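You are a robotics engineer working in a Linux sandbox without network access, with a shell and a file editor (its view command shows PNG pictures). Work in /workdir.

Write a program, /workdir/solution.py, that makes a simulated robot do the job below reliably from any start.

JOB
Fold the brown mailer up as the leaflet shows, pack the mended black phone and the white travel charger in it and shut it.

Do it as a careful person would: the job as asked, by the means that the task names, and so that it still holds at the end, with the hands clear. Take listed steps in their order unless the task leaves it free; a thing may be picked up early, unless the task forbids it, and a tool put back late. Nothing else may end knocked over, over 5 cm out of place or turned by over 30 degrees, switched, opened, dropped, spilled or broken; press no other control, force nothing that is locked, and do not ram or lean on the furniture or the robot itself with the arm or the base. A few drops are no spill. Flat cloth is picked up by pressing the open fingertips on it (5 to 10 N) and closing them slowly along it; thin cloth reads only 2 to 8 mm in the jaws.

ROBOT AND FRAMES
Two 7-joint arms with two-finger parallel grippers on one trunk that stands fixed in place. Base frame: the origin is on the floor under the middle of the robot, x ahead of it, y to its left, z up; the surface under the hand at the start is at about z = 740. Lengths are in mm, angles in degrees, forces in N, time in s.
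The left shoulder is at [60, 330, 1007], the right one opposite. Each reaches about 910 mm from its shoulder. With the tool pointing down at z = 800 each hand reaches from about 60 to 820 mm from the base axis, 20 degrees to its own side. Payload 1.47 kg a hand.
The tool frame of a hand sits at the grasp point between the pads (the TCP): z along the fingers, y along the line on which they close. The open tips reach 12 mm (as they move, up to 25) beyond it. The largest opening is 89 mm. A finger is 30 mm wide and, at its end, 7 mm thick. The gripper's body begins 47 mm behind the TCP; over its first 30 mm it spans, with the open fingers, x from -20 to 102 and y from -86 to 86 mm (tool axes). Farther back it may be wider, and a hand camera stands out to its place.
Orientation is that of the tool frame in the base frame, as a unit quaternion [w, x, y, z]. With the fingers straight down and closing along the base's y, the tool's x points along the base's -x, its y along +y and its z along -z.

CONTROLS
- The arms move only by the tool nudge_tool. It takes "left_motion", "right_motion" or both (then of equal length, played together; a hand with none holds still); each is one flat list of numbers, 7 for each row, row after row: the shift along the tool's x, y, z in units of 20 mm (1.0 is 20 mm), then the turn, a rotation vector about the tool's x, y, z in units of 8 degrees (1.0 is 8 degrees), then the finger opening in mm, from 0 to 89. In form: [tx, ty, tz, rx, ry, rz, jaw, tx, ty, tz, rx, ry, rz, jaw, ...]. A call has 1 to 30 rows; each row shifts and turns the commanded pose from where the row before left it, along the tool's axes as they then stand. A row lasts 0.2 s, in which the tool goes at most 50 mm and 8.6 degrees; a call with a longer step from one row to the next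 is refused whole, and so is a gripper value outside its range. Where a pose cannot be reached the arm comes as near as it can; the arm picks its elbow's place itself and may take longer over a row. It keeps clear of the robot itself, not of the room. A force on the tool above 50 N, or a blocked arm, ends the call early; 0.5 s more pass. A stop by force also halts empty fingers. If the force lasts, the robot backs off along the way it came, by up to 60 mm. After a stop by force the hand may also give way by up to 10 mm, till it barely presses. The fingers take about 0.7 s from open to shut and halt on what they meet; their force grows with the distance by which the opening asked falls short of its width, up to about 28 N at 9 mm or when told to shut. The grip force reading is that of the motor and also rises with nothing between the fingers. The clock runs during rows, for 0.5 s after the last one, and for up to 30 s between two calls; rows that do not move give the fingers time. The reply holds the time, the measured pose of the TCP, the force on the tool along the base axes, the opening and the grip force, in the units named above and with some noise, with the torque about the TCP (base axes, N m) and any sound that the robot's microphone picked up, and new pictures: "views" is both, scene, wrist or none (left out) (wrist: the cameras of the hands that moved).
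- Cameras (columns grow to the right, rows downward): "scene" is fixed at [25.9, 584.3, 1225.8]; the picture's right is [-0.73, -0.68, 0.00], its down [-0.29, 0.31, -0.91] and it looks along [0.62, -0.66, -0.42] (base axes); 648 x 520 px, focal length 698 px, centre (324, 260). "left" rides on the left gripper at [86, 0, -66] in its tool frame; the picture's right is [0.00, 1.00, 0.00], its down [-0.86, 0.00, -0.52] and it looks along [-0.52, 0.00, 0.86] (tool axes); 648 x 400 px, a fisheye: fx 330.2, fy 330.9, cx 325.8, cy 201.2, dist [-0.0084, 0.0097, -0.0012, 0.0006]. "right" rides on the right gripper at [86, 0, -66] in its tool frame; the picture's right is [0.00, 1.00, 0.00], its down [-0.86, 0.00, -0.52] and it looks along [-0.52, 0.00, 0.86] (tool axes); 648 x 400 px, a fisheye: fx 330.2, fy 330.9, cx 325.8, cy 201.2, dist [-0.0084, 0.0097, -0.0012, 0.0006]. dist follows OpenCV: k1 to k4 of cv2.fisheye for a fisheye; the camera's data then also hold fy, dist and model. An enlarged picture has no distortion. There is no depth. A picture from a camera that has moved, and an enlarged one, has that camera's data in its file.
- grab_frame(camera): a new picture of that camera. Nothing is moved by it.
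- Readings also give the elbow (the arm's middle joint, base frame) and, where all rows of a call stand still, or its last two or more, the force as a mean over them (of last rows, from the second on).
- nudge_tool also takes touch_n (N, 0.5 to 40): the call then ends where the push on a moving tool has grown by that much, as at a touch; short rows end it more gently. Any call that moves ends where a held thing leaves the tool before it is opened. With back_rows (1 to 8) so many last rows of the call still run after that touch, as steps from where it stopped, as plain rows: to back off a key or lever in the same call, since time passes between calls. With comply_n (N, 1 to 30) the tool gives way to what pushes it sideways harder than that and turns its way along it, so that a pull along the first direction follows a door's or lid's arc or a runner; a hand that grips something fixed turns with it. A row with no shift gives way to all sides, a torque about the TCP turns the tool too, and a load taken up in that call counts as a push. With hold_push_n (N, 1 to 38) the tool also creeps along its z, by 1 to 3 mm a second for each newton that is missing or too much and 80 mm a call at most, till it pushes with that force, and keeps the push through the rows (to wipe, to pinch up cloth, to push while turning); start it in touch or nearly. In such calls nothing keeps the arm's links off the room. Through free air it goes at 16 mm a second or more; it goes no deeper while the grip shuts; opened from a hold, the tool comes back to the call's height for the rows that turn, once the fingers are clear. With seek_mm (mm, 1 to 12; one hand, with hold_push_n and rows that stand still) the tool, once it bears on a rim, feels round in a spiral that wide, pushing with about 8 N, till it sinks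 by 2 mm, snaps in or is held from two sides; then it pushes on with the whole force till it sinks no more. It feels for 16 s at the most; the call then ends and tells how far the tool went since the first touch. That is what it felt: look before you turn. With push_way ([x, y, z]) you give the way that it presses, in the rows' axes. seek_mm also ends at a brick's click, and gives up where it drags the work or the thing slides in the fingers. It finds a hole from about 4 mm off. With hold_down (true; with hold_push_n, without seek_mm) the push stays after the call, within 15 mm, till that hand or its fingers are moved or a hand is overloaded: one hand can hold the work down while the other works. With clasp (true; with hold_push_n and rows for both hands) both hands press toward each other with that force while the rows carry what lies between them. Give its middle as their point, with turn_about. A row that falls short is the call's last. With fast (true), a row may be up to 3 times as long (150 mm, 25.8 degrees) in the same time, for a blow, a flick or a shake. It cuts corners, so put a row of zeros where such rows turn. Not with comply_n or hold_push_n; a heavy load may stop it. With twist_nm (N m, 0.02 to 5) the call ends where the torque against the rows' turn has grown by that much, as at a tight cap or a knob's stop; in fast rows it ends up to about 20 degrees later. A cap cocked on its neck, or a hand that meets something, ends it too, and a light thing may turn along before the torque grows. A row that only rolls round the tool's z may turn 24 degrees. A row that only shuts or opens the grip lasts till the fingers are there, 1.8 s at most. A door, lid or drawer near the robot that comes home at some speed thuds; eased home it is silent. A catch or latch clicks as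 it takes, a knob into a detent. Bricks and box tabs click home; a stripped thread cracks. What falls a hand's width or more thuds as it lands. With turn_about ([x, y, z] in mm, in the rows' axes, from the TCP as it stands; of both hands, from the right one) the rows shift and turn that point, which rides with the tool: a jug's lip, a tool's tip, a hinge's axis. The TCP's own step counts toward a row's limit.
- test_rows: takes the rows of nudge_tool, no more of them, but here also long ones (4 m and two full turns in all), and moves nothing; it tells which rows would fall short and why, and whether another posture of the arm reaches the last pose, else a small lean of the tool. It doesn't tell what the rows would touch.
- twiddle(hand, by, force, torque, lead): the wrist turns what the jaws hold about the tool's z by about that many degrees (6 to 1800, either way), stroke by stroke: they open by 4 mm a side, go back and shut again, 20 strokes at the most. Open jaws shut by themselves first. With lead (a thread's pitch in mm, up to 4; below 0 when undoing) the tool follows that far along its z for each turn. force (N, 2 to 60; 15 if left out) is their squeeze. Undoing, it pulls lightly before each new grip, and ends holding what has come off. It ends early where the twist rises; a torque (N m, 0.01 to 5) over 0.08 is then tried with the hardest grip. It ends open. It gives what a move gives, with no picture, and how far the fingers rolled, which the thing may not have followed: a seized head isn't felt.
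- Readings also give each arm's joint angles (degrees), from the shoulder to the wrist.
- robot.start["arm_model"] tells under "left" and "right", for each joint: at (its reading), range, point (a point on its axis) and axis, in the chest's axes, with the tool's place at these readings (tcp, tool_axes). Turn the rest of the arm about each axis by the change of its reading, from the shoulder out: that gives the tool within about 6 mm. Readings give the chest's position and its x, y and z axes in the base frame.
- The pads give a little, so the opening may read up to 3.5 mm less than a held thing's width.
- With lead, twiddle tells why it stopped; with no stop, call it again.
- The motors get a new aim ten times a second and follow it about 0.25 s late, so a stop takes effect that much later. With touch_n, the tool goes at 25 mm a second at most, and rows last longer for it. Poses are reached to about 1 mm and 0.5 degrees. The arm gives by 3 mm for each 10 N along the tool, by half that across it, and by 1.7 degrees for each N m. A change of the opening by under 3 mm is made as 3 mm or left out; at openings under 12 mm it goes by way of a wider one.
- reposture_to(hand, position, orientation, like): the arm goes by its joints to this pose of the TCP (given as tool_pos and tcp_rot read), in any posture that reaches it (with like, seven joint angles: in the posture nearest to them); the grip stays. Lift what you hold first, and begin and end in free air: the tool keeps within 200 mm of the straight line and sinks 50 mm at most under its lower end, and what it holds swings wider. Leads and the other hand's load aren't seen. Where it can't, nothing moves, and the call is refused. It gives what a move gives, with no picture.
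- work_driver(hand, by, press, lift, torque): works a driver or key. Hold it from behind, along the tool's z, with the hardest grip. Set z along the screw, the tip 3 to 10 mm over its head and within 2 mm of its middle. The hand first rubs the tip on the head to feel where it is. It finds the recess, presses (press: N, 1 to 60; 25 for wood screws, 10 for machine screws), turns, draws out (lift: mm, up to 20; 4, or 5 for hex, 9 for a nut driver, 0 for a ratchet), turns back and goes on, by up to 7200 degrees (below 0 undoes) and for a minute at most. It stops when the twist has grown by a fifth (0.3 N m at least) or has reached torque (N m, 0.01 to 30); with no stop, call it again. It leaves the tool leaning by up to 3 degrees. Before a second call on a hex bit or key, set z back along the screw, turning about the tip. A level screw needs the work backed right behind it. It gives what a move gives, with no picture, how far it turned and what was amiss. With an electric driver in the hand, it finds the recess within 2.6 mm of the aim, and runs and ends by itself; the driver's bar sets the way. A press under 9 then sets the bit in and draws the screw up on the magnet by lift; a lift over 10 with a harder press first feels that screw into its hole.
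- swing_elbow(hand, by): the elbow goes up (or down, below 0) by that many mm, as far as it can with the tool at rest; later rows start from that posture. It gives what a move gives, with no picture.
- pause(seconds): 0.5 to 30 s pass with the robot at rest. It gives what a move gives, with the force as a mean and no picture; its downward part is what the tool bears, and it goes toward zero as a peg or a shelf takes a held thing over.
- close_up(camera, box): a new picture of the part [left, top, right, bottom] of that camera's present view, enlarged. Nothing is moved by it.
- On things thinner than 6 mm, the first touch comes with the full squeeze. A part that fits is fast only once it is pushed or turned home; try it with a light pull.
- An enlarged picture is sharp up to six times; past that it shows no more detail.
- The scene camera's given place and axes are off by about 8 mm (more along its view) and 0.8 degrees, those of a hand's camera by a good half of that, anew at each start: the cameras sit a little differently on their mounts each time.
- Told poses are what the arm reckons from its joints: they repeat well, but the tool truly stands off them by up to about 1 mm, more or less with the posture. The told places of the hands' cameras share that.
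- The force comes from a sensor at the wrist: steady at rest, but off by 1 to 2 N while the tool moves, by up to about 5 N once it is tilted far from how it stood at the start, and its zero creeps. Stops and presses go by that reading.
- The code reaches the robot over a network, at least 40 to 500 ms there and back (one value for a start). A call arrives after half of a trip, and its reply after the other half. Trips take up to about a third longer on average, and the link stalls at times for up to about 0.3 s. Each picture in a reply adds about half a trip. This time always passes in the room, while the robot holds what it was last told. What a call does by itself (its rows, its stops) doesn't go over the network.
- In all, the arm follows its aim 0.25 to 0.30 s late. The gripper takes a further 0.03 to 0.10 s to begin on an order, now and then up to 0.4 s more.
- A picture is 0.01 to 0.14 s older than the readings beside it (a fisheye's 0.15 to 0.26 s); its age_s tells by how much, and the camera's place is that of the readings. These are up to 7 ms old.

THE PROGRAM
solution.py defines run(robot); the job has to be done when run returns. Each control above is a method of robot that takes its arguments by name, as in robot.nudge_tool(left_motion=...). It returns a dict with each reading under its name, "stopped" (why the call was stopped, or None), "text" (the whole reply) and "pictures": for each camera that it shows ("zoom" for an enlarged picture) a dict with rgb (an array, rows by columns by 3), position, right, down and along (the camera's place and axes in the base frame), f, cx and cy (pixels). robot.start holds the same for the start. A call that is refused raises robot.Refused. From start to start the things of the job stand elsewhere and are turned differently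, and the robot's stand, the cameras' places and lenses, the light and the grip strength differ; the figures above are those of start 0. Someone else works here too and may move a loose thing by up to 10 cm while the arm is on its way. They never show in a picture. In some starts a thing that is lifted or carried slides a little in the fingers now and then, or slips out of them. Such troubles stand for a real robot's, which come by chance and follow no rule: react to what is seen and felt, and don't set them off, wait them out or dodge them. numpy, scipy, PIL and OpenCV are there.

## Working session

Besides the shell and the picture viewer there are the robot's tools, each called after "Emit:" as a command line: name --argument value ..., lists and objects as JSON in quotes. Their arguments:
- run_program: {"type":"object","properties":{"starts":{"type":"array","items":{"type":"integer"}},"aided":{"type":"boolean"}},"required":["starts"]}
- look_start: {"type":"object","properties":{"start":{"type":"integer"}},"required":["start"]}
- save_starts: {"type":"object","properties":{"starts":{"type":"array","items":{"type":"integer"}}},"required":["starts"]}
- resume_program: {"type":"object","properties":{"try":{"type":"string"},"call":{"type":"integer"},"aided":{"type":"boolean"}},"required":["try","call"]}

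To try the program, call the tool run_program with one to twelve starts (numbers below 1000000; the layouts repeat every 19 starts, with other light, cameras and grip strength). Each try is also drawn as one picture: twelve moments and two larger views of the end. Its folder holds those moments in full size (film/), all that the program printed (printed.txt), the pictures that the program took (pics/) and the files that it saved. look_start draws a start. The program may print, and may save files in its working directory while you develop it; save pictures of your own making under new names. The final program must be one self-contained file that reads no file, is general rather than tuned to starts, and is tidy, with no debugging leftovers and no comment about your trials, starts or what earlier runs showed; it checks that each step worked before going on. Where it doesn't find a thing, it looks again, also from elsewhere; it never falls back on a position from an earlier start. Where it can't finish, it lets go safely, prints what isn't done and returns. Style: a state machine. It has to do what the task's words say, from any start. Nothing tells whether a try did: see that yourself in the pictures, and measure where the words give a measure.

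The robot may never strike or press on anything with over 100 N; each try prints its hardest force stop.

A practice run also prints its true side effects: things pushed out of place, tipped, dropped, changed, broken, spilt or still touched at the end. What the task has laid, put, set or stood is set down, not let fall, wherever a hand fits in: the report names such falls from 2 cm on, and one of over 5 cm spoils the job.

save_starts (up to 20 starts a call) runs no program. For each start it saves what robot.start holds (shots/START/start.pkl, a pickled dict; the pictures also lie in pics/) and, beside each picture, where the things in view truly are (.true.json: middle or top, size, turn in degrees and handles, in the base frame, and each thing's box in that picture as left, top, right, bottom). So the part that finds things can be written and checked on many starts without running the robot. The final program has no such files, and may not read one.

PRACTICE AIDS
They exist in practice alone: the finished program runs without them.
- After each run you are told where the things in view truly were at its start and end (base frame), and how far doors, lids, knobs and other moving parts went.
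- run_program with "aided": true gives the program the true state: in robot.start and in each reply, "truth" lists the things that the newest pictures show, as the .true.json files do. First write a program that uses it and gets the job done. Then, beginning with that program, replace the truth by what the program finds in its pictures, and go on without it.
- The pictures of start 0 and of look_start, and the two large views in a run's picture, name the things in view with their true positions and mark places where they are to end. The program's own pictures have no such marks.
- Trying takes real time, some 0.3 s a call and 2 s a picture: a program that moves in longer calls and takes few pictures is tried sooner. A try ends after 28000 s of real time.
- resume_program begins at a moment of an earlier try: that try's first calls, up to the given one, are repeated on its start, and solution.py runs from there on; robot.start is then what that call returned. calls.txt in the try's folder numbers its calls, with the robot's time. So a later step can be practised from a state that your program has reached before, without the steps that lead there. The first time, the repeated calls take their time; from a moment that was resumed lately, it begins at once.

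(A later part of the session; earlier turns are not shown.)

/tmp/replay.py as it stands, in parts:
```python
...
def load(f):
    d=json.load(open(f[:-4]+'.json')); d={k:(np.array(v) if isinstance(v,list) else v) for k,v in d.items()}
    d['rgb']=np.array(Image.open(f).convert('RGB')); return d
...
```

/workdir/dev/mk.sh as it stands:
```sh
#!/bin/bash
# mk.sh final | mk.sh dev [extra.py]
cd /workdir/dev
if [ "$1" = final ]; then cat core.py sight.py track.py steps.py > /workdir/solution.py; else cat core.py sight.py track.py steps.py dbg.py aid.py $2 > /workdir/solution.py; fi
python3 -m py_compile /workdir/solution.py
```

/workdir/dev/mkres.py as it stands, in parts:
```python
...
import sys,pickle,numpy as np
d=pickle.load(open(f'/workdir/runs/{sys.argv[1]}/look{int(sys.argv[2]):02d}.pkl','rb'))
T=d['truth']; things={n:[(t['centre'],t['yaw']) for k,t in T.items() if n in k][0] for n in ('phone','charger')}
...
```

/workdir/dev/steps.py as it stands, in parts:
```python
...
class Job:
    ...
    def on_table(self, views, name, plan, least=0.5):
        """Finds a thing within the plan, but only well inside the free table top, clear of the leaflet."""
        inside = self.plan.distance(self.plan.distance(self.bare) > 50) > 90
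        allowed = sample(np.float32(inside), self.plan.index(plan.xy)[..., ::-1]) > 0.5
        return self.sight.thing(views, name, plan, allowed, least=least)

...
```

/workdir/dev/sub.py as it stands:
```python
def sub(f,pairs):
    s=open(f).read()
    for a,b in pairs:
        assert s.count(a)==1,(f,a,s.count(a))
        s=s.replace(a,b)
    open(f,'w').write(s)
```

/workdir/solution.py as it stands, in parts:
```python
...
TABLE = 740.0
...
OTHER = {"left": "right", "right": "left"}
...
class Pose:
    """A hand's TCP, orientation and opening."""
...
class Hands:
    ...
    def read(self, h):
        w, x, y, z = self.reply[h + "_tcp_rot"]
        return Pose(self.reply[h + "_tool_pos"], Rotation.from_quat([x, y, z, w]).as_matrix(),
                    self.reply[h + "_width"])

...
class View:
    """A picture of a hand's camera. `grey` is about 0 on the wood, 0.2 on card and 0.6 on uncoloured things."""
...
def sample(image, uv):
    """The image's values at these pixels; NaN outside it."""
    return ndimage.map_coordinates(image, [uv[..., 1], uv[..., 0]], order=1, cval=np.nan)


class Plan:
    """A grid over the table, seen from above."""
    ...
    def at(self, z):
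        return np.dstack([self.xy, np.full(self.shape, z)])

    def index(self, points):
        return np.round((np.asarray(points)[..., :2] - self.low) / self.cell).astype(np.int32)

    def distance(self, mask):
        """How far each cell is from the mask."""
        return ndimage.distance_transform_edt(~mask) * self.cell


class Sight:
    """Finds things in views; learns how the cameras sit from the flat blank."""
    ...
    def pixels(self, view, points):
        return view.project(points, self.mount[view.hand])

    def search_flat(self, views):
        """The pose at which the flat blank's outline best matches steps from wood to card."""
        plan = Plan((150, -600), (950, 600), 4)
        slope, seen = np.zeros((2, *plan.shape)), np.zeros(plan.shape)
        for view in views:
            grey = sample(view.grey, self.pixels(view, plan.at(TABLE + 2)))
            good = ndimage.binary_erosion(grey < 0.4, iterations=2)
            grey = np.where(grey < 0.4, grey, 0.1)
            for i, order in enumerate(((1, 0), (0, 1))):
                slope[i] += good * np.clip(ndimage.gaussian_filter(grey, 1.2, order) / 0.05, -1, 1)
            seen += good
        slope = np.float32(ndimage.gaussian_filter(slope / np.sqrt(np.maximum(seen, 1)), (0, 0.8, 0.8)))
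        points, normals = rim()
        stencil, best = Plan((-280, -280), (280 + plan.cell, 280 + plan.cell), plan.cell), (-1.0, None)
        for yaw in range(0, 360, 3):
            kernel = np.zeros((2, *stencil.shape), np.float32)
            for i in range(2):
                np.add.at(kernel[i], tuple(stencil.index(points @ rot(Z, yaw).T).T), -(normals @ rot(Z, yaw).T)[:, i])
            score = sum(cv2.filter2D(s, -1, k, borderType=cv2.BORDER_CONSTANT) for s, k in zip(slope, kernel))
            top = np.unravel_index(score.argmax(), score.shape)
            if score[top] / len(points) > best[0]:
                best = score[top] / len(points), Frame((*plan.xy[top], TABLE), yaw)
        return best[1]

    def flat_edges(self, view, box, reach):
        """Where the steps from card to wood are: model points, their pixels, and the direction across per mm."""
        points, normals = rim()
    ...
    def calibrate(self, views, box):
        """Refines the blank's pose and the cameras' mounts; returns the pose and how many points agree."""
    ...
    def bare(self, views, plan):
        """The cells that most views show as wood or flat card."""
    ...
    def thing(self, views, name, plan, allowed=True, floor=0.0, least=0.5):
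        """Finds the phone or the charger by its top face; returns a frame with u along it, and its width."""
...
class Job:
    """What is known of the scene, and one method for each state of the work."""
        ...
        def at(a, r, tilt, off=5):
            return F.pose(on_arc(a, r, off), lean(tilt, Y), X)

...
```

```bash
cd /workdir/dev; sed -n 520,700p steps.py
```

```text
        def at(u, v, z=17):
            return S.pose((u, v, z), lean(55, X), -Y)

        def behind(u, v):
            return S.pose((u, v, 42), lean(60, (1, 0.3, 0)), -Y)

        self.move(**{h: at(180, -100, 80)})
        self.angle["back"], self.hoped = 89, {h + " back ear": 88, h + " front ear": 88}
        for w, far in ((-1, 94), (1, 108)):
            sweep = [at(u, v * w) for u, v in ((118, far), (122, 55), (113, 32), (98, 15), (80, 12), (57, 20))]
            H.go(h, at(175, far * w, 40), sweep[0], step=30)
            H.go(h, *sweep[1:], step=10)
            H.wait(3)
            H.go(h, sweep[4], at(100, 30 * w), at(175, 30 * w, 40), step=14)
        H.go(h, behind(175, 95), behind(70, 95), step=30)
        H.go(h, behind(70, 66), step=8)
        H.wait(3)
        H.go(h, behind(70, 90), behind(175, 95), at(185, 0, 60), step=30)
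        self.check_with(h)

    def side_wall(self, h):
        """Stands a side wall up, creases its ridge so that this bends before the lining, and rolls the lining in."""
        self.hold_wall(OTHER[h])
        H, S = self.H, self.box.mirrored(SIGN[h])
        top, F = (Frame(S.world((u, 0, 0)), S.yaw - 90 * SIGN[h], SIGN[h]) for u in (153, 88.3))

        def at(v, z, tilt=30):
            return pad(F, (0, v, z), tilt)

        def inner(u, z, tilt, jaw):
            return S.pose((u, 0, z), lean(tilt, X), -Y, jaw, side=-X, by=jaw / 2)

        flaps = [f"{h} {flap}" for flap in ("wall", "ridge", "lining")]
        wall, ridge, lining = (self.angle[flap] for flap in flaps)
        self.move(**{h: pad(top, (25, 70, 40), 9) if wall < 25 else inner(215, 110, 35, 0)})
        self.angle.update({"back": 90, "front": 90, h + " back ear": 89, h + " front ear": 89})
        self.hoped = dict.fromkeys(flaps, 90)
        if wall + ridge + lining < 12:
            self.prise(h, top, 62, 25, least=7, angle=50)
        if wall < 25:
            H.go(h, at(150, 6), at(120, 6), step=12)
            H.go(h, *[at(*on_arc(a, np.interp(a, (5, 60), (120, 108)), 1.5)[1:]) for a in range(10, 111, 10)], step=20)
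            H.go(h, at(0, 110), at(60, 128), at(140, 128), inner(215, 125, 35, 0), step=20)
        if ridge + lining < 65:
            H.go(h, *[inner(u, z, 35, 0) for u, z in ((215, 55), *RIDGE, *RIDGE[::-1])], step=12)
        H.go(h, inner(*ROLLING[0]))
        H.go(h, *[inner(*row) for row in ROLLING], step=10)
        H.go(h, *[inner(u, 11, 0, 88 - u) for u in (64, 68, 72, 76, 80, 84, 84, 84)])
        H.grip(h, 24)
        H.lift({h: 66 * Z})
        H.go(h, S.pose((84, 0, 75), -Z, -Y, 0), S.pose((84, 0, 70), -Z, -Y, 0))
        H.touch(h, -16 * Z, step=2, newtons=12)
        H.lift({h: 40 * Z + S.way(30 * X - 20 * Y)})
        self.check_with(h)

    def right_ears(self):
        self.ears("right")

    def left_ears(self):
        self.ears("left")

    def right_wall(self):
        self.side_wall("right")

    def left_wall(self):
        self.side_wall("left")

    # Packing

    def pack(self, name):
        H, floor = self.H, FLOORS[name]
        if self.holder:
            self.stand_back()
        h = self.hover(name)
        self.take(h, name)
        width, S = self.things[name][1], self.box.mirrored(SIGN[h])

        def over(u, v, z, tilt=0):
            return S.pose((u, v, z), lean(tilt, -Y), X, width).opened(0)

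        beside = over(260, -15, 20)
        H.go(h, H.aim[h].shifted(13 * Z), beside, over(200, -15, 20), over(190, -15, 88), step=25)
        self.look(OTHER[h])
        S = self.box.mirrored(SIGN[h])
        H.go_both({OTHER[h]: [self.perch(OTHER[h], out=250)], h: [over(190, -15, 88)]})
        H.go(h, over(0, -15, 88), over(0, -3, 75, 6), over(0, -3, floor + 35, 6), step=20)
        H.touch(h, -34 * Z, newtons=3)
        H.laden = None
        H.grip(h, H.width(h) + 7)
        jaw = H.aim[h].jaw
        H.go(h, over(0, -3, 75, 6).opened(jaw), over(0, -25, 110).opened(jaw), over(150, -40, 130).opened(jaw), step=15)
        self.stand_back()

    def pack_phone(self):
        self.pack("phone")

    def pack_charger(self):
        self.pack("charger")

    # The lid

    def crease(self, h, flap, F, hinge, outward, along, cam):
        """Folds a flap of the standing lid forwards with one finger, and squeezes it against the lid."""
        H, lid = self.H, self.angle["lid"]
        L = rot(X, lid)

        def at(ahead, out, jaw):
            return F.pose(on_lid(lid, *hinge) + L @ (outward * out - Y * (ahead - jaw / 2)), L @ along, L @ cam, jaw)

        self.move(**{h: at(*CREASE[0])})
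        self.hoped = {flap: 82 if flap == "tuck" else 89}
        H.go(h, *[at(*row) for row in (*CREASE[1:], SQUEEZE[flap])], step=10)
        H.wait(3)
        H.go(h, *[at(*row) for row in RELEASE], step=14)
        self.check_with(h)

    def right_wing(self):
        self.hold_lid()
        self.crease("right", "right wing", self.box.mirrored(-1), (77, 46), X, lean(75, X), -Z)

    def tuck_flap(self):
        self.hold_lid()
        self.crease("right", "tuck", self.box, (10, 99.5), Z, -Z, -X)

    def left_wing(self):
        self.hold_wall("right")
        self.crease("left", "left wing", self.box, (77, 46), X, lean(75, X), -Z)

    def shut_lid(self):
        """Takes the lid's top between open fingers: one draws it down, the other steers the tuck flap in."""
        if self.holder:
            self.stand_back()
        H, B, lid = self.H, self.box, self.angle["lid"]

        def astride(angle, lag, r, jaw, off=0):
            tilt = rot(X, angle - lag)
            return B.pose(on_lid(angle, 0, 99.5 - r, -1.5 - off), tilt @ -Z, -X, jaw, side=tilt @ Y, by=jaw / 2)

        near, first = (astride(lid, *[np.interp(lid, rows[:, 0], column) for column in rows.T[1:]])
                       for rows in (ASTRIDE, SHUTTING))
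        if lid > 25:
            # A lid that is already half shut gives too little, and the mailer would slide away backwards.
            backstop = B.pose((0, 66.5, 25), lean(55, X + Y), Y - X)
            self.move(left=backstop.shifted(B.way(25 * (X + Y))))
            H.go("left", backstop, step=8)
        else:
            self.move(left=self.perch("left", out=250))
        self.move(right=near.shifted(-46 * near.R[:, 2]))
        self.hoped, self.feared = {"lid": 91, "tuck": 89}, {"lid": 51, "tuck": 180}
        H.go("right", near, step=12)
        H.go("right", first, step=6, spin=4)
        H.go("right", first, *[astride(*row) for row in SHUTTING if row[0] > lid + 3], step=6, spin=4)
        H.touch("right", -12 * Z, newtons=10)
        H.push("right", -Z, 8, [H.aim["right"]] * 25)
        H.shift("right", 8 * Z, step=0.7)
        H.lift({"left": B.way(25 * (X + Y)), "right": 60 * Z})
        self.stand_back()


def run(robot):
    job, tries, state = Job(robot), Counter(), "survey"
    while state != "done" and tries[state] < 5:
        tries[state] += 1
        try:
            getattr(job, state)()
            tries["recover"] = 0
            # Work that seems to need doing twice is first looked at with both hands free.
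            state = "recover" if job.next_state() == state and job.holder else job.next_state()
        except Trouble as trouble:
            print(f"{state}: {trouble}")
            state = "recover"
    if state == "done":
        print("The mailer is folded, packed and shut.")
        return
    try:
        job.come_clear()
    except Trouble as trouble:
        print(f"letting go: {trouble}")
    print(f"Not done: {job.next_state().replace('_', ' ')}, and the steps after it.")
```

```bash
cd /workdir/dev; cat core.py track.py
```

```text
"""Folds a mailer up from its flat blank, packs a phone and a charger in it and shuts it.

The work is a state machine. Each state does one fold or move and then looks at the mailer with the hands' cameras;
the next state is the first piece of work that the mailer, as seen, still needs. Lengths are in mm, angles in degrees.
"""
import re
from collections import Counter
from contextlib import suppress

import cv2
import numpy as np
from scipy import ndimage
from scipy.optimize import least_squares
from scipy.spatial import cKDTree
from scipy.spatial.transform import Rotation

X, Y, Z = np.eye(3)
TABLE = 740.0
HANDS = ("left", "right")
SIGN = {"left": 1, "right": -1}
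OTHER = {"left": "right", "right": "left"}
SHOULDER = {"left": (60, 330, 1007), "right": (60, -330, 1007)}


class Trouble(Exception):
    """A step did not work."""


# Geometry and motion

def vec(*a):
    return np.array(a, float)


def unit(v):
    v = np.asarray(v, float)
    return v / np.linalg.norm(v)


def sind(a):
    return np.sin(np.radians(a))


def cosd(a):
    return np.cos(np.radians(a))


def wrap(a):
    return (a + 180.0) % 360.0 - 180.0


def rot(axis, deg):
    return Rotation.from_rotvec(unit(axis) * np.radians(deg)).as_matrix()


def rotvec(R):
    return Rotation.from_matrix(R).as_rotvec()


def turn(v):
    return Rotation.from_rotvec(v).as_matrix()


def tool_axes(along, cam):
    """Tool orientation with the fingers along `along` and the camera towards `cam`."""
    z = unit(along)
    x = unit(cam - z * (cam @ z))
    return np.column_stack([x, np.cross(z, x), z])


def lean(deg, toward):
    """Direction of the fingers of a downward hand whose wrist leans towards `toward`."""
    return -(sind(deg) * unit(toward) + cosd(deg) * Z)


def tip_reach(jaw):
    """How far the fingertips stand beyond the TCP at this opening."""
    return np.sqrt(55.0 ** 2 - (jaw / 2 - 9.0) ** 2) - 29.9


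def spare_reach(h, p, along=-Z):
    """How much farther an arm could stretch with its TCP at p and its fingers along this way."""
    wrist = p - 247 * along - SHOULDER[h]
    axial = wrist @ along
    return 642 - np.hypot(np.sqrt((wrist ** 2).sum(-1) - axial ** 2) - 76, axial)


def within_reach(h, pose):
    """The pose, drawn towards the shoulder as far as need be."""
    return pose.shifted(min(0, spare_reach(h, pose.p, pose.R[:, 2])) * unit((pose.p - SHOULDER[h]) * (1, 1, 0)))


class Pose:
    """A hand's TCP, orientation and opening."""

    def __init__(self, p, R, jaw):
        self.p, self.R, self.jaw = np.array(p, float), R, float(jaw)

    @property
    def tip(self):
        return self.p + self.R[:, 2] * tip_reach(self.jaw)

    def shifted(self, d):
        return Pose(self.p + d, self.R, self.jaw)

    def opened(self, jaw):
        return Pose(self.p, self.R, jaw)


class Frame:
    """The mailer's floor: u across, v from the front wall to the lid, z up from the table."""

    def __init__(self, o, yaw, mirror=1):
        self.o, self.yaw, self.mirror = np.array(o, float), yaw, mirror
        self.M = rot(Z, yaw) @ np.diag([mirror, 1.0, 1.0])

    def mirrored(self, mirror):
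        return Frame(self.o, self.yaw, mirror)

    def world(self, p):
        return self.o + np.asarray(p, float) @ self.M.T

    def local(self, p):
        return (np.asarray(p, float) - self.o) @ self.M

    def way(self, d):
        return self.M @ np.asarray(d, float)

    def pose(self, at, along, cam, jaw=0, side=None, by=0.0):
        """Pose with the fingertips' middle at `at`, or the point `by` mm towards `side` of it."""
        R = tool_axes(self.way(along), self.way(cam))
        p = self.world(at) - R[:, 2] * tip_reach(jaw)
        if side is not None:
            s = self.way(side)
            p = p - by * unit(s - R[:, 2] * (s @ R[:, 2]))
        return Pose(p, R, jaw)


class Arm:
    """An arm's kinematics, used to find the posture with the elbow on top, clear of walls."""

    def __init__(self, start, h):
        model, chest = start["arm_model"][h], np.array(start["chest position"])
        self.at, self.axis = np.array(model["at"]), [unit(a) for a in model["axis"]]
        self.point, self.tcp = np.array(model["point"]) + chest, np.array(model["tcp"]) + chest
        self.R = Rotation.from_matrix(np.array(model["tool_axes"]).T).as_matrix()

    def forward(self, q):
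        R, t, points, axes = np.eye(3), np.zeros(3), [], []
        for angle, point, axis in zip(q - self.at, self.point, self.axis):
            points.append(R @ point + t)
            axes.append(R @ axis)
            R = R @ rot(axis, angle)
            t = points[-1] - R @ point
        return R @ self.tcp + t, R @ self.R, np.array(points), np.array(axes)

    def posture(self, pose):
        reach = pose.p - 250 * pose.R[:, 2] - self.point[0]
        q = vec(self.axis[0][2] * np.degrees(np.arctan2(reach[1], reach[0])), 20, 0, 110, 0, 50, 0)
        free = [0, 1, 3, 4, 5, 6]
        for i in range(60):
            p, R, points, axes = self.forward(q)
            if i == 0:
                q[6] = np.degrees(np.arctan2(pose.R[:, 0] @ np.cross(axes[6], R[:, 0]), pose.R[:, 0] @ R[:, 0]))
                continue
            error = np.r_[(pose.p - p) / 300, rotvec(pose.R @ R.T)]
            J = np.vstack([np.cross(axes, p - points).T / 300, axes.T])[:, free]
            dq = J.T @ np.linalg.solve(J @ J.T + 1e-3 * np.eye(6), error)
            q[free] += np.degrees(dq) * min(1, 0.3 / max(np.abs(dq).max(), 1e-9))
        return np.clip(wrap(q), -174, 174)


class Hands:
    """Turns paths of poses into rows and keeps track of both hands."""

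    def __init__(self, robot):
        self.robot = robot
        self.reply = robot.start
        self.laden = None
        self.arms = {h: Arm(robot.start, h) for h in HANDS}
        self.aim = {h: self.read(h) for h in HANDS}
        for a in self.aim.values():
            a.jaw = min(89.0, round(a.jaw))

    def call(self, control, **arguments):
        try:
            self.reply = getattr(self.robot, control)(**arguments)
        except self.robot.Refused as refusal:
            raise Trouble(str(refusal)) from None

    def read(self, h):
        w, x, y, z = self.reply[h + "_tcp_rot"]
        return Pose(self.reply[h + "_tool_pos"], Rotation.from_quat([x, y, z, w]).as_matrix(),
                    self.reply[h + "_width"])

    def force(self, h):
        return np.array(self.reply.get(h + "_mean force") or self.reply[h + "_force"], float)

    def width(self, h):
        return self.reply[h + "_width"]

    def sync(self, h):
        self.aim[h] = self.read(h).opened(self.aim[h].jaw)

    def rows(self, h, path):
        at, out = self.aim[h], []
        for to in path:
            out += [*(at.R.T @ (to.p - at.p) / 20), *(np.degrees(rotvec(at.R.T @ to.R)) / 8), to.jaw]
            at = to
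        return [round(float(v), 5) for v in out]

    def play(self, paths, **options):
        """Runs the paths, one pose a row; returns True if a touch ended them."""
        n = max(len(p) for p in paths.values())
        paths = {h: list(p) + [p[-1]] * (n - len(p)) for h, p in paths.items()}
        for i in range(0, n, 30):
            part = {h: p[i:i + 30] for h, p in paths.items()}
            self.call("nudge_tool", **{h + "_motion": self.rows(h, p) for h, p in part.items()}, **options)
            stopped, text = self.reply["stopped"], self.reply["text"]
            short = "out of reach" in text
            for h, p in part.items():
                self.aim[h] = p[-1]
                if stopped or short or "hold_push_n" in options:
                    self.sync(h)
            if stopped and "left the tool" in stopped and not self.laden:
                done = i + int(re.search(r"row (\d+)", text).group(1)) - 1
                return self.go_both({h: p[min(done, n - 1):] for h, p in paths.items()}, **options)
            if short or (stopped and "as much as was asked" not in stopped):
                raise Trouble(stopped or "a pose is out of reach")
            if stopped:
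                return True
        return False

    def path(self, h, goals, step=40.0, spin=8.0, start=None):
        """Rows through the goals: the fingertips go straight, and the wrist turns the way its joint allows."""
        at, out = start or self.aim[h], []
        for to in goals:
            (t0, a0), (t1, a1) = self.split(h, at.R), self.split(h, to.R)
            if np.linalg.norm(rotvec(at.R.T @ to.R)) < 0.6:
                a1 = a0 + wrap(a1 - a0)
            angle = np.hypot(np.degrees(np.linalg.norm(t1 - t0)), a1 - a0)
            n = int(max(1, np.ceil(np.linalg.norm(to.p - at.p) / step), np.ceil(1.1 * angle / spin)))
            p0, p1 = at.p + at.R[:, 2] * 20, to.p + to.R[:, 2] * 20
            for k in np.arange(1, n + 1) / n:
                R = turn(t0 + (t1 - t0) * k) @ rot(Z, a0 + (a1 - a0) * k) @ np.diag([1.0, -1.0, -1.0])
                out.append(Pose(p0 + (p1 - p0) * k - R[:, 2] * 20, R, to.jaw))
            at = to
        return out

    @staticmethod
    def split(h, R):
        """An orientation as a lean and a heading of the camera; the heading never passes the own shoulder."""
        axis = np.cross(-Z, R[:, 2])
        size = np.linalg.norm(axis)
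        tilt = axis / max(size, 1e-9) * np.arctan2(size, -R[2, 2])
        x = turn(-tilt) @ R[:, 0]
        return tilt, wrap(np.degrees(np.arctan2(x[1], x[0])) + 40 * SIGN[h]) - 40 * SIGN[h]

    def go(self, h, *goals, step=40.0, spin=8.0, **options):
        return self.play({h: self.path(h, goals, step, spin)}, **options)

    def go_both(self, goals, step=40.0, spin=8.0, **options):
        """Both hands go through their goals, leg by leg in step."""
        paths = {h: [] for h in goals}
        for leg in zip(*goals.values()):
            parts = {h: self.path(h, [to], step, spin, paths[h][-1] if paths[h] else None) for h, to in zip(goals, leg)}
            n = max(len(p) for p in parts.values())
            for h, p in parts.items():
                paths[h] += p + [p[-1]] * (n - len(p))
        return self.play(paths, **options)

    def reposture(self, h, to):
        """Goes to a pose in free air: by the joints, ending with the elbow on top, or failing that by rows."""
        x, y, z, w = Rotation.from_matrix(to.R).as_quat()
        try:
            self.call("reposture_to", hand=h, position=to.p.round(2).tolist(), orientation=[w, x, y, z],
                      like=self.arms[h].posture(to).round(1).tolist())
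        except Trouble:
            self.go(h, to)
        self.sync(h)
        if self.reply["stopped"]:
            raise Trouble(self.reply["stopped"])

    def travel(self, goals, height, middle):
        """Takes hands over `height` to their goals; each turns its wrist on its own side of y = middle."""
        def raised(h, pose):
            return within_reach(h, pose.shifted(Z * max(0, height - pose.tip[2])))

        def aside(h, pose):
            return pose.shifted(Y * SIGN[h] * max(0, 150 - SIGN[h] * (pose.p[1] - middle)))

        turning = [h for h, to in goals.items() if np.linalg.norm(rotvec(self.aim[h].R.T @ to.R)) > 0.4]
        if turning:
            self.go_both({h: [raised(h, self.aim[h]), aside(h, raised(h, self.aim[h]))] for h in goals}, step=46)
            for h in turning:
                self.reposture(h, aside(h, raised(h, goals[h])))
        self.go_both({h: [raised(h, self.aim[h]), raised(h, to), to] for h, to in goals.items()}, step=46)

    def shift(self, h, d, **options):
        return self.go(h, self.aim[h].shifted(np.asarray(d, float)), **options)

    def grip(self, h, jaw):
        self.play({h: [self.aim[h].opened(jaw)]})
        return self.width(h)

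    def touch(self, h, d, step=2.0, newtons=3.0):
        """Moves by d at most; True if the hand met something on the way."""
        return self.shift(h, d, step=step, touch_n=newtons)

    def push(self, h, way, newtons, path, **options):
        way = [round(float(c), 4) for c in self.aim[h].R.T @ unit(way)]
        self.play({h: path}, hold_push_n=newtons, push_way=way, **options)

    def lift(self, ways):
        """Takes hands straight off what they touch."""
        self.go_both({h: [within_reach(h, self.aim[h].shifted(d))] for h, d in ways.items()})
        for h in ways:
            self.sync(h)

    def wait(self, seconds):
        self.call("pause", seconds=seconds)


# Following the mailer as it is folded

def placed(angles):
    """The turn and shift that take each panel from the flat blank to its place."""
    folds = turn(np.radians([axis * angles[name] for name, (_, _, axis, _) in PANELS.items()]))
    out = {}
    for fold, (name, (parent, at, _, _)) in zip(folds, PANELS.items()):
        R, t = out.get(parent, (np.eye(3), np.zeros(3)))
        out[name] = R @ fold, t + R @ (at - fold @ at)
    return out


def panel_edges(name):
    """Points on the edges of both faces of a panel, their directions, and the hinge that each lies on."""
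    points, normals = border(PANELS[name][3])
    hinge = np.full(len(points), -1)
    for i, (other, (parent, _, _, outline)) in enumerate(PANELS.items()):
        if name == parent or other == PANELS[name][0]:
            hinge[within(outline, points + normals) > 0] = max(i, list(PANELS).index(name))
    return np.vstack([points, points + 3 * Z]), np.tile(np.cross(Z, normals), (2, 1)), np.tile(hinge, 2)


EDGES = {name: panel_edges(name) for name in PANELS}


def edges_in_sight(angles, eye):
    """Points on the edges that the folded mailer shows to an eye, and their directions."""
    places = placed(angles)
    sharp = np.abs([angles[name] for name in PANELS] + [90]) > 40
    points, ways = [], []
    for name, (R, t) in places.items():
        p, way, hinge = EDGES[name]
        points.append(p[sharp[hinge]] @ R.T + t)
        ways.append(way[sharp[hinge]] @ R.T)
    points, ways = np.vstack(points), np.vstack(ways)
    for name, (R, t) in places.items():
        a, b = (points - t) @ R, (eye - t) @ R
        k = (1.5 - a[:, 2]) / (b[2] - a[:, 2])
        seen = (k < 0.002) | (k > 1) | (within(PANELS[name][3], a + k[:, None] * (b - a)) < 0.05)
        points, ways = points[seen], ways[seen]
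    return points, ways


def edge_maps(view):
    """For twelve directions, how much each pixel looks like an edge that runs that way."""
    x, y = np.meshgrid(*[np.arange(-7, 8)] * 2)
    red, _, blue = np.moveaxis(np.log(view.rgb + 10), -1, 0)
    channels, maps = (np.log(view.rgb.mean(-1) + 10), 2 * (blue - red)), []
    for a in range(0, 180, 15):
        along, across = x * cosd(a) + y * sind(a), y * cosd(a) - x * sind(a)
        kernel = across * np.exp(-0.5 * ((along / 2.5) ** 2 + (across / 0.8) ** 2))
        step = np.hypot(*(cv2.filter2D(c, -1, 2 * kernel / np.abs(kernel).sum()) for c in channels))
        step = step ** 2 / (step ** 2 + 0.1 * step + 0.04 ** 2)
        maps.append(np.where(view.hidden, 0, step - cv2.GaussianBlur(step, (0, 0), 4) - 0.08))
    return np.float32(maps)


class Match:
    """Fits the mailer's pose and the angles of its flaps to the edges in some views."""

    def __init__(self, sight, views):
        self.sight, self.views = sight, views
        self.maps = [edge_maps(view) for view in views]

    def edges(self, box, angles):
        """For each view the edges' points, their directions in the picture, and weights that count no place twice."""
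        out = []
        for view in self.views:
            points, ways = edges_in_sight(angles, box.local(view.place(self.sight.mount[view.hand])[0]))
            a, b = self.sight.pixels(view, box.world([points, points + ways]))
            way = np.arctan2(*(b - a).T[::-1])
            marks = np.c_[a, 3 * np.cos(2 * way), 3 * np.sin(2 * way)]
            i, j = cKDTree(marks).query_pairs(7, output_type="ndarray").T
            near = np.exp(-((marks[i] - marks[j]) ** 2).sum(1) / 12)
            out.append((points, np.degrees(way), 1 / (1 + np.bincount(np.r_[i, j], np.r_[near, near], len(a)))))
        return out

    def scores(self, maps, edges, box, turns=(0,), steps=(0,)):
        """How well the edges agree with the maps, for each of these turns and shifts of the mailer."""
        shifts, out = np.stack(np.meshgrid(steps, steps, [0], indexing="ij"), -1), []
        for turned in turns:
            total = 0
            for view, layers, (points, way, weight) in zip(self.views, maps, edges):
                uv = self.sight.pixels(view, Frame(box.o, box.yaw + turned).world(points) + shifts)
                layer = np.broadcast_to(np.round((way - turned) / 15) % 12, uv.shape[:-1])
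                total = total + ndimage.map_coordinates(layers, [layer, uv[..., 1], uv[..., 0]], order=1) @ weight
            out.append(total)
        return np.array(out)

    def poses(self, box, angles, span, step):
        """The poses within `span` mm that match better than those next to them, the best first."""
        maps = self.maps if step < 3 else [ndimage.gaussian_filter(np.maximum(m, 0), (0, 2.5, 2.5)) for m in self.maps]
        steps = np.arange(-span, span + step / 2, step)
        turns = 0.6 * steps[np.abs(steps) < 70]
        edges = self.edges(box, angles)
        if span > 5:
            edges = [[a[e[0][:, 2] < 70][::2] for a in e] for e in edges]
        scores = self.scores(maps, edges, box, turns, steps)
        peaks = sorted(zip(*np.nonzero(scores == ndimage.maximum_filter(scores, 5))), key=lambda peak: -scores[peak])
        return [Frame(box.o + (steps[i], steps[j], 0), box.yaw + turns[k]) for k, i, j in peaks]

    def score(self, box, angles):
        """How well the edges agree; a shut lid is allowed for, as it hides many that could agree by chance."""
        return self.scores(self.maps, self.edges(box, angles), box).item() + 8 * (angles["lid"] > 85)

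    def fold(self, box, angles, name, options):
        """Turns a flap to the best of these angles; it stays as it is where the views do not tell."""
        low, high = -42 if name.endswith(("ear", "wing", "lid")) else 0, 92 if name == "lid" else 120
        trials = [angles] + [{**angles, name: a} for a in options if low <= a <= high]
        return max(trials, key=lambda trial: self.score(box, trial) - 0.015 * abs(trial[name] - angles[name]))

    def refine(self, box, angles, doubtful):
        """The best fit near this one; the doubtful flaps are tried at every angle."""
        loose = [f"{h} {flap}" for h in HANDS if angles[h + " wall"] < 45 for flap in ("back ear", "front ear")]
        loose += ["back", "front"] * (len(loose) == 4)
        hidden = [f"{h} {flap}" for h in HANDS if angles[h + " wall"] > 70 for flap in ("ridge", "lining")]
        doubtful = [name for name in doubtful if name not in hidden]
        box = self.poses(box, angles, 12, 1.5)[0]
        for step in (2.4, 2.4, 0.8):
            box = self.poses(box, angles, 1.5 * step, step / 2)[0]
            for name in PANELS:
                if name in (*doubtful, *loose, "lid", "tuck"):
                    angles = self.fold(box, angles, name, angles[name] + step * vec(-3, -2, -1, 1, 2, 3))
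            for name in doubtful:
                angles = self.fold(box, angles, name, range(-42, 121, 3))
            loose, doubtful = loose + doubtful, []
        return box, angles

    def fit(self, box, beliefs, doubtful, wide):
        """The best fit from any of the believed sets of angles: pose, angles, and agreement per edge point in sight."""
        starts = [(box, angles) for angles in beliefs]
        if wide:
            starts = [(self.poses(pose, angles, 6, 1.5)[0], angles) for angles in beliefs
                      for pose in self.poses(box, angles, 126, 6)[:8]]
            starts = sorted(starts, key=lambda start: -self.score(*start))[:2]
        fits = [self.refine(*start, doubtful) for start in starts]
        box, angles = max(fits, key=lambda fit: self.score(*fit) + 0.7 * (fit is fits[0]))
        seen = sum((sample(np.float32(~view.hidden), self.sight.pixels(view, box.world(points))) > 0.5) @ weight
                   for view, (points, _, weight) in zip(self.views, self.edges(box, angles)))
        return box, angles, self.score(box, angles) / max(seen, 80)
```

```bash
cd /workdir; time python3 /tmp/rp4.py stress
```

```text
070_start78 g2.0 clip0.66 n1006 box0.6 edge3 p:0.79/4 c:0.90/10 p0.68/1 p0.57/2 c0.90/8 in-p0.06 p0.70/1 in-p0.75 c0.89/9 in-c0.87
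070_start78 g2.3 clip0.75 n840 box1.7 edge3 p:0.78/4 c:0.51/670 p0.52/3 p0.50/None c0.50/None in-p0.05 p0.53/4 in-p0.71 c0.50/None in-c0.81
070_start81 g2.0 clip0.65 n1031 box1.0 edge0 p:0.72/2 c:0.71/669 p0.87/1 in-p0.06 p0.87/1 in-p0.75 c0.50/None in-c0.88
070_start81 g2.3 clip0.76 n923 box1.1 edge0 p:0.65/2 c:0.70/664 p0.74/1 in-p0.03 p0.82/1 in-p0.75 c0.50/None in-c0.86
070_start83 g2.0 clip0.72 n1123 box0.5 edge0 p:0.79/1 c:0.91/9 p0.87/0 c0.88/9 in-p0.08 p0.88/1 in-p0.74 c0.89/10 in-c0.96
070_start83 g2.3 clip0.79 n829 box0.6 edge3 p:0.80/1 c:0.91/9 p0.85/1 c0.89/9 in-p0.07 p0.86/1 in-p0.75 c0.90/10 in-c0.96
070_start88 g2.0 clip0.73 n1004 box1.2 edge0 p:0.69/5 c:0.85/9 p0.89/4 in-p0.00 p0.88/3 in-p0.84 c0.91/10 c0.90/12 in-c0.85
070_start88 g2.3 clip0.81 n847 box1.4 edge0 p:0.73/2 c:0.66/534 p0.82/4 in-p0.01 p0.78/4 in-p0.83 c0.50/None c0.57/23 in-c0.85
070_start90 g2.0 clip0.63 n1065 box0.6 edge3 p:0.78/2 c:0.92/9 p0.88/3 in-p0.00 p0.88/2 in-p0.83 c0.85/10 in-c0.93
070_start90 g2.3 clip0.68 n871 box1.0 edge3 p:0.76/1 c:0.91/9 p0.83/3 in-p0.01 p0.86/2 in-p0.84 c0.87/11 in-c0.90
070_start92 g2.0 clip0.72 n952 box1.6 edge3 p:0.78/1 c:0.95/10 p0.87/2 c0.86/12 in-p0.03 p0.87/1 in-p0.81 c0.87/11 in-c0.85
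070_start92 g2.3 clip0.80 n944 box1.5 edge3 p:0.80/1 c:0.95/10 p0.81/2 c0.86/12 in-p0.04 p0.82/1 in-p0.79 c0.87/11 in-c0.83
real	1m0.314s
user	1m5.164s
sys	0m0.637s
```

```bash
cd /workdir; cat > /tmp/rp5.py <<'E'
import sys,glob,json,pickle,numpy as np
from PIL import Image, ImageDraw
src=open('/workdir/solution.py').read().replace('        return best[1]\n\n\n# Following','        SC[0]=best[0]; return best[1]\n\n\n# Following')
SC=[0]; exec(src)
def survey(V):
    J=Job.__new__(Job); J.sight=Sight(); J.plan=Plan((150,-750),(950,750),3)
    J.box,J.count=J.sight.calibrate(V,J.sight.search_flat(V)); J.bare=J.sight.bare(V,J.plan)
    fronts = J.plan.xy[J.bare.argmax(0), 0, 0][J.bare.any(0) & (np.abs(J.plan.xy[0, :, 1] + 100) < 350)]
    J.edge = max(fronts, key=lambda x: (np.abs(fronts - x) < 4).sum()); return J
rows=[]
for run,gain in (('070_start81',0),('070_start81',2.0),('070_start78',2.3),('070_start88',2.3)):
    fs=sorted(glob.glob('/workdir/runs/'+run+'/look*.pkl'))
    def mk(d):
        out=[]
        for v in d['views']:
            p=dict(v[0])
            if gain:
                g=gain*150/np.percentile(p['rgb'][...,0],70); p['rgb']=np.uint8(np.clip(p['rgb']*g,0,255))
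            out.append(View(p,v[1],Pose(*v[2:]),Pose(*d['hands'][OTHER[v[1]]]) if d['tag']=='look' else None))
        return out
    d=pickle.load(open(fs[0],'rb')); V=mk(d); J=survey(V)
    tr=lambda d,n:[np.array(t['centre'][:2]) for k,t in d['truth'].items() if n in k][0]
    inside = J.plan.distance(J.plan.distance(J.bare) > 50) > 90
    im=np.uint8(np.dstack([J.bare*128.+127.*inside]*3))
    for n,c in (('phone',(0,0,255)),('charger',(255,0,0))):
        i,j=J.plan.index(tr(d,n)); im[i-3:i+3,j-3:j+3]=c
        t=J.sight.thing(V,n,J.plan,True); print(run,gain,n,tr(d,n),'unmasked',t and t[0].o,round(SC[0],2), 'edge',J.edge)
    uv=J.sight.pixels(V[4],J.plan.at(TABLE))
    top=np.nan_to_num(np.dstack([sample(V[4].rgb[...,k],uv) for k in range(3)]))
    uv=J.sight.pixels(V[2],J.plan.at(TABLE))
    top2=np.nan_to_num(np.dstack([sample(V[2].rgb[...,k],uv) for k in range(3)]))
    rows.append(np.hstack([im[::-1,::-1],np.uint8(np.clip(top,0,255))[::-1,::-1],np.uint8(np.clip(top2,0,255))[::-1,::-1]]))
Image.fromarray(np.vstack(rows)).save('/tmp/m.png')
E
python3 /tmp/rp5.py
```

```text
070_start81 0 phone [ 556. -278.] unmasked [ 555. -276.  740.] 0.71 edge 351
070_start81 0 charger [595. 367.] unmasked [603. 366. 740.] 0.83 edge 351
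070_start81 2.0 phone [ 556. -278.] unmasked [ 555. -276.  740.] 0.72 edge 351
070_start81 2.0 charger [595. 367.] unmasked [948.   6. 740.] 0.73 edge 351
070_start78 2.3 phone [ 655. -340.] unmasked [ 654. -336.  740.] 0.78 edge 399
070_start78 2.3 charger [640. 294.] unmasked [630. 294. 740.] 0.77 edge 399
070_start88 2.3 phone [ 466. -193.] unmasked [ 468. -192.  740.] 0.73 edge 300
070_start88 2.3 charger [508. 418.] unmasked [516. 417. 740.] 0.76 edge 300
```

View /tmp/m.png

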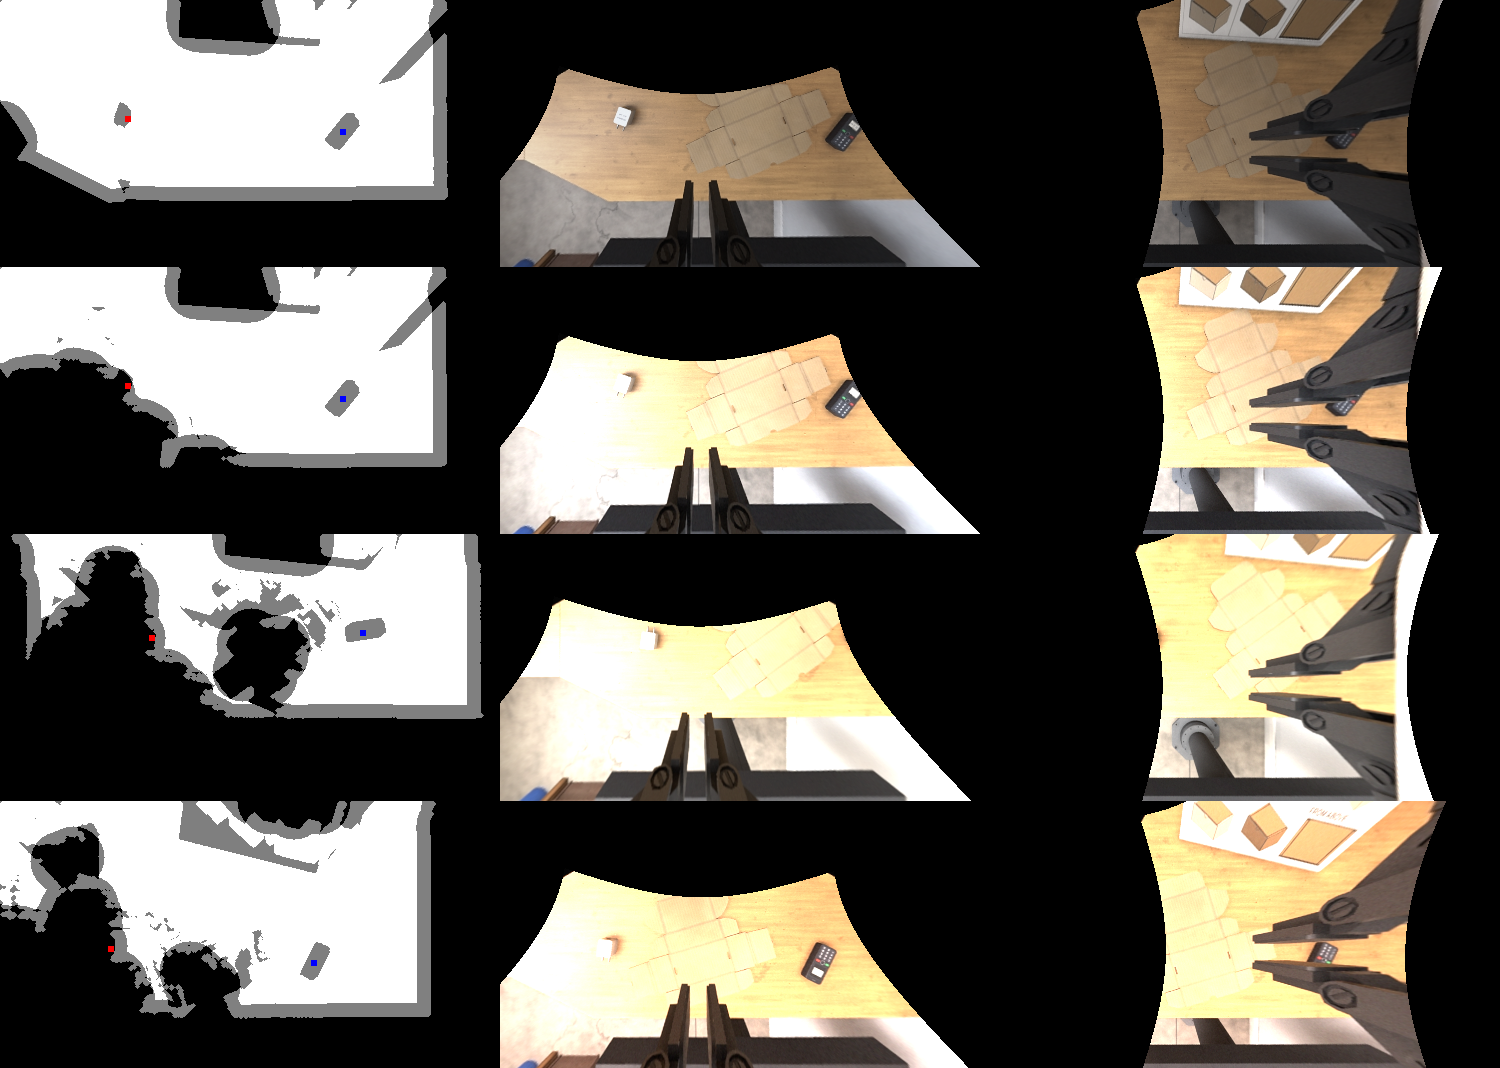

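```bash
cd /workdir/dev; python3 - <<'E'
from sub import sub
sub('steps.py',[('''        """Finds a thing within the plan, but only well inside the free table top, clear of the leaflet."""
        inside = self.plan.distance(self.plan.distance(self.bare) > 50) > 90
        allowed = sample(np.float32(inside), self.plan.index(plan.xy)[..., ::-1]) > 0.5
''','''        """Finds a thing within the plan: in front of the robot, or else on free table top well clear of the leaflet."""
        free = self.plan.distance(self.plan.distance(self.bare) > 50) > 90
        near = (np.abs(self.plan.xy - (self.edge + 175, 0)) < (150, 520)).all(-1)
        allowed = sample(np.float32(free | near), self.plan.index(plan.xy)[..., ::-1]) > 0.5
''')])
E
./mk.sh final; cd /workdir; (python3 /tmp/rp4.py stress > /tmp/o1.txt 2>&1 &  python3 /tmp/rp4.py 105 > /tmp/o2.txt 2>&1 & python3 /tmp/ev.py new > /tmp/o3.txt 2>&1; wait); cat /tmp/o1.txt /tmp/o2.txt /tmp/o3.txt
```

```text
070_start78 g2.0 clip0.66 n1006 box0.6 edge3 p:0.79/4 c:0.90/10 p0.68/1 p0.57/2 c0.90/8 in-p0.06 p0.70/1 in-p0.75 c0.89/9 in-c0.87
070_start78 g2.3 clip0.75 n840 box1.7 edge3 p:0.78/4 c:0.77/10 p0.52/3 p0.50/None c0.91/8 in-p0.05 p0.53/4 in-p0.71 c0.88/7 in-c0.81
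070_start81 g2.0 clip0.65 n1031 box1.0 edge0 p:0.72/2 c:0.71/669 p0.87/1 in-p0.06 p0.87/1 in-p0.75 c0.92/9 in-c0.88
070_start81 g2.3 clip0.76 n923 box1.1 edge0 p:0.65/2 c:0.70/664 p0.74/1 in-p0.03 p0.82/1 in-p0.75 c0.89/9 in-c0.86
070_start83 g2.0 clip0.72 n1123 box0.5 edge0 p:0.79/1 c:0.91/9 p0.87/0 c0.88/9 in-p0.08 p0.88/1 in-p0.74 c0.89/10 in-c0.96
070_start83 g2.3 clip0.79 n829 box0.6 edge3 p:0.80/1 c:0.91/9 p0.85/1 c0.89/9 in-p0.07 p0.86/1 in-p0.75 c0.90/10 in-c0.96
070_start88 g2.0 clip0.73 n1004 box1.2 edge0 p:0.69/5 c:0.85/9 p0.89/4 in-p0.00 p0.88/3 in-p0.84 c0.91/10 c0.90/12 in-c0.85
070_start88 g2.3 clip0.81 n847 box1.4 edge0 p:0.73/2 c:0.76/8 p0.82/4 in-p0.01 p0.78/4 in-p0.83 c0.92/10 c0.90/12 in-c0.85
070_start90 g2.0 clip0.63 n1065 box0.6 edge3 p:0.78/2 c:0.92/9 p0.88/3 in-p0.00 p0.88/2 in-p0.83 c0.85/10 in-c0.93
070_start90 g2.3 clip0.68 n871 box1.0 edge3 p:0.76/1 c:0.91/9 p0.83/3 in-p0.01 p0.86/2 in-p0.84 c0.87/11 in-c0.90
070_start92 g2.0 clip0.72 n952 box1.6 edge3 p:0.78/1 c:0.95/10 p0.87/2 c0.86/12 in-p0.03 p0.87/1 in-p0.81 c0.87/11 in-c0.85
070_start92 g2.3 clip0.80 n944 box1.5 edge3 p:0.80/1 c:0.95/10 p0.81/2 c0.86/12 in-p0.04 p0.82/1 in-p0.79 c0.87/11 in-c0.83
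[526. -62. 740.] 325.4091244433268 977 342 {'left': array([ -2.,  -1., -11.,  -0.,   1.,   0.]), 'right': array([ 3., -9., -9., -0.,  0., -0.])}
phone [ 603. -264.  740.] 0.7
charger [528. 273. 740.] 0.8
45 [528. 273. 740.] 0.79 left alone [527. 275. 740.] 0.85
56 [528. 273. 740.] 0.78 left alone [527. 276. 740.] 0.84
76 [528. 276. 740.] 0.83 left alone [527. 275. 740.] 0.86
125 [528. 276. 740.] 0.82 left alone [527. 276. 740.] 0.84
164 [528. 276. 740.] 0.82 left alone [527. 276. 740.] 0.84
170 None 0.3 left alone None 0.3
212 [528. 276. 740.] 0.83 left alone [527. 275. 740.] 0.87
278 [534. 273. 740.] 0.9 left alone [533. 274. 740.] 0.71
320 [534. 276. 740.] 0.85 left alone [533. 280. 740.] 0.86
342 [534. 276. 740.] 0.84 left alone [533. 280. 740.] 0.88
Traceback (most recent call last):
  File "/tmp/ev.py", line 15, in <module>
    t=find(V,n,J.plan); s+=f" {n[0]}:{SC[0]:.2f}/"+(f"{np.linalg.norm(t[0].o[:2]-tr(d,n)):.0f}" if t else 'None')
  File "/tmp/ev.py", line 10, in <lambda>
    find=(lambda V,n,p,least=0.5: J.on_table(V,n,p,least)) if which=='new' else (lambda V,n,p,least=0.5: J.sight.thing(V,n,p,ndimage.binary_fill_holes(J.bare) if p is J.plan else True,least=least))
                                  ~~~~~~~~~~^^^^^^^^^^^^^
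  File "<string>", line 849, in on_table
AttributeError: 'Job' object has no attribute 'edge'
```

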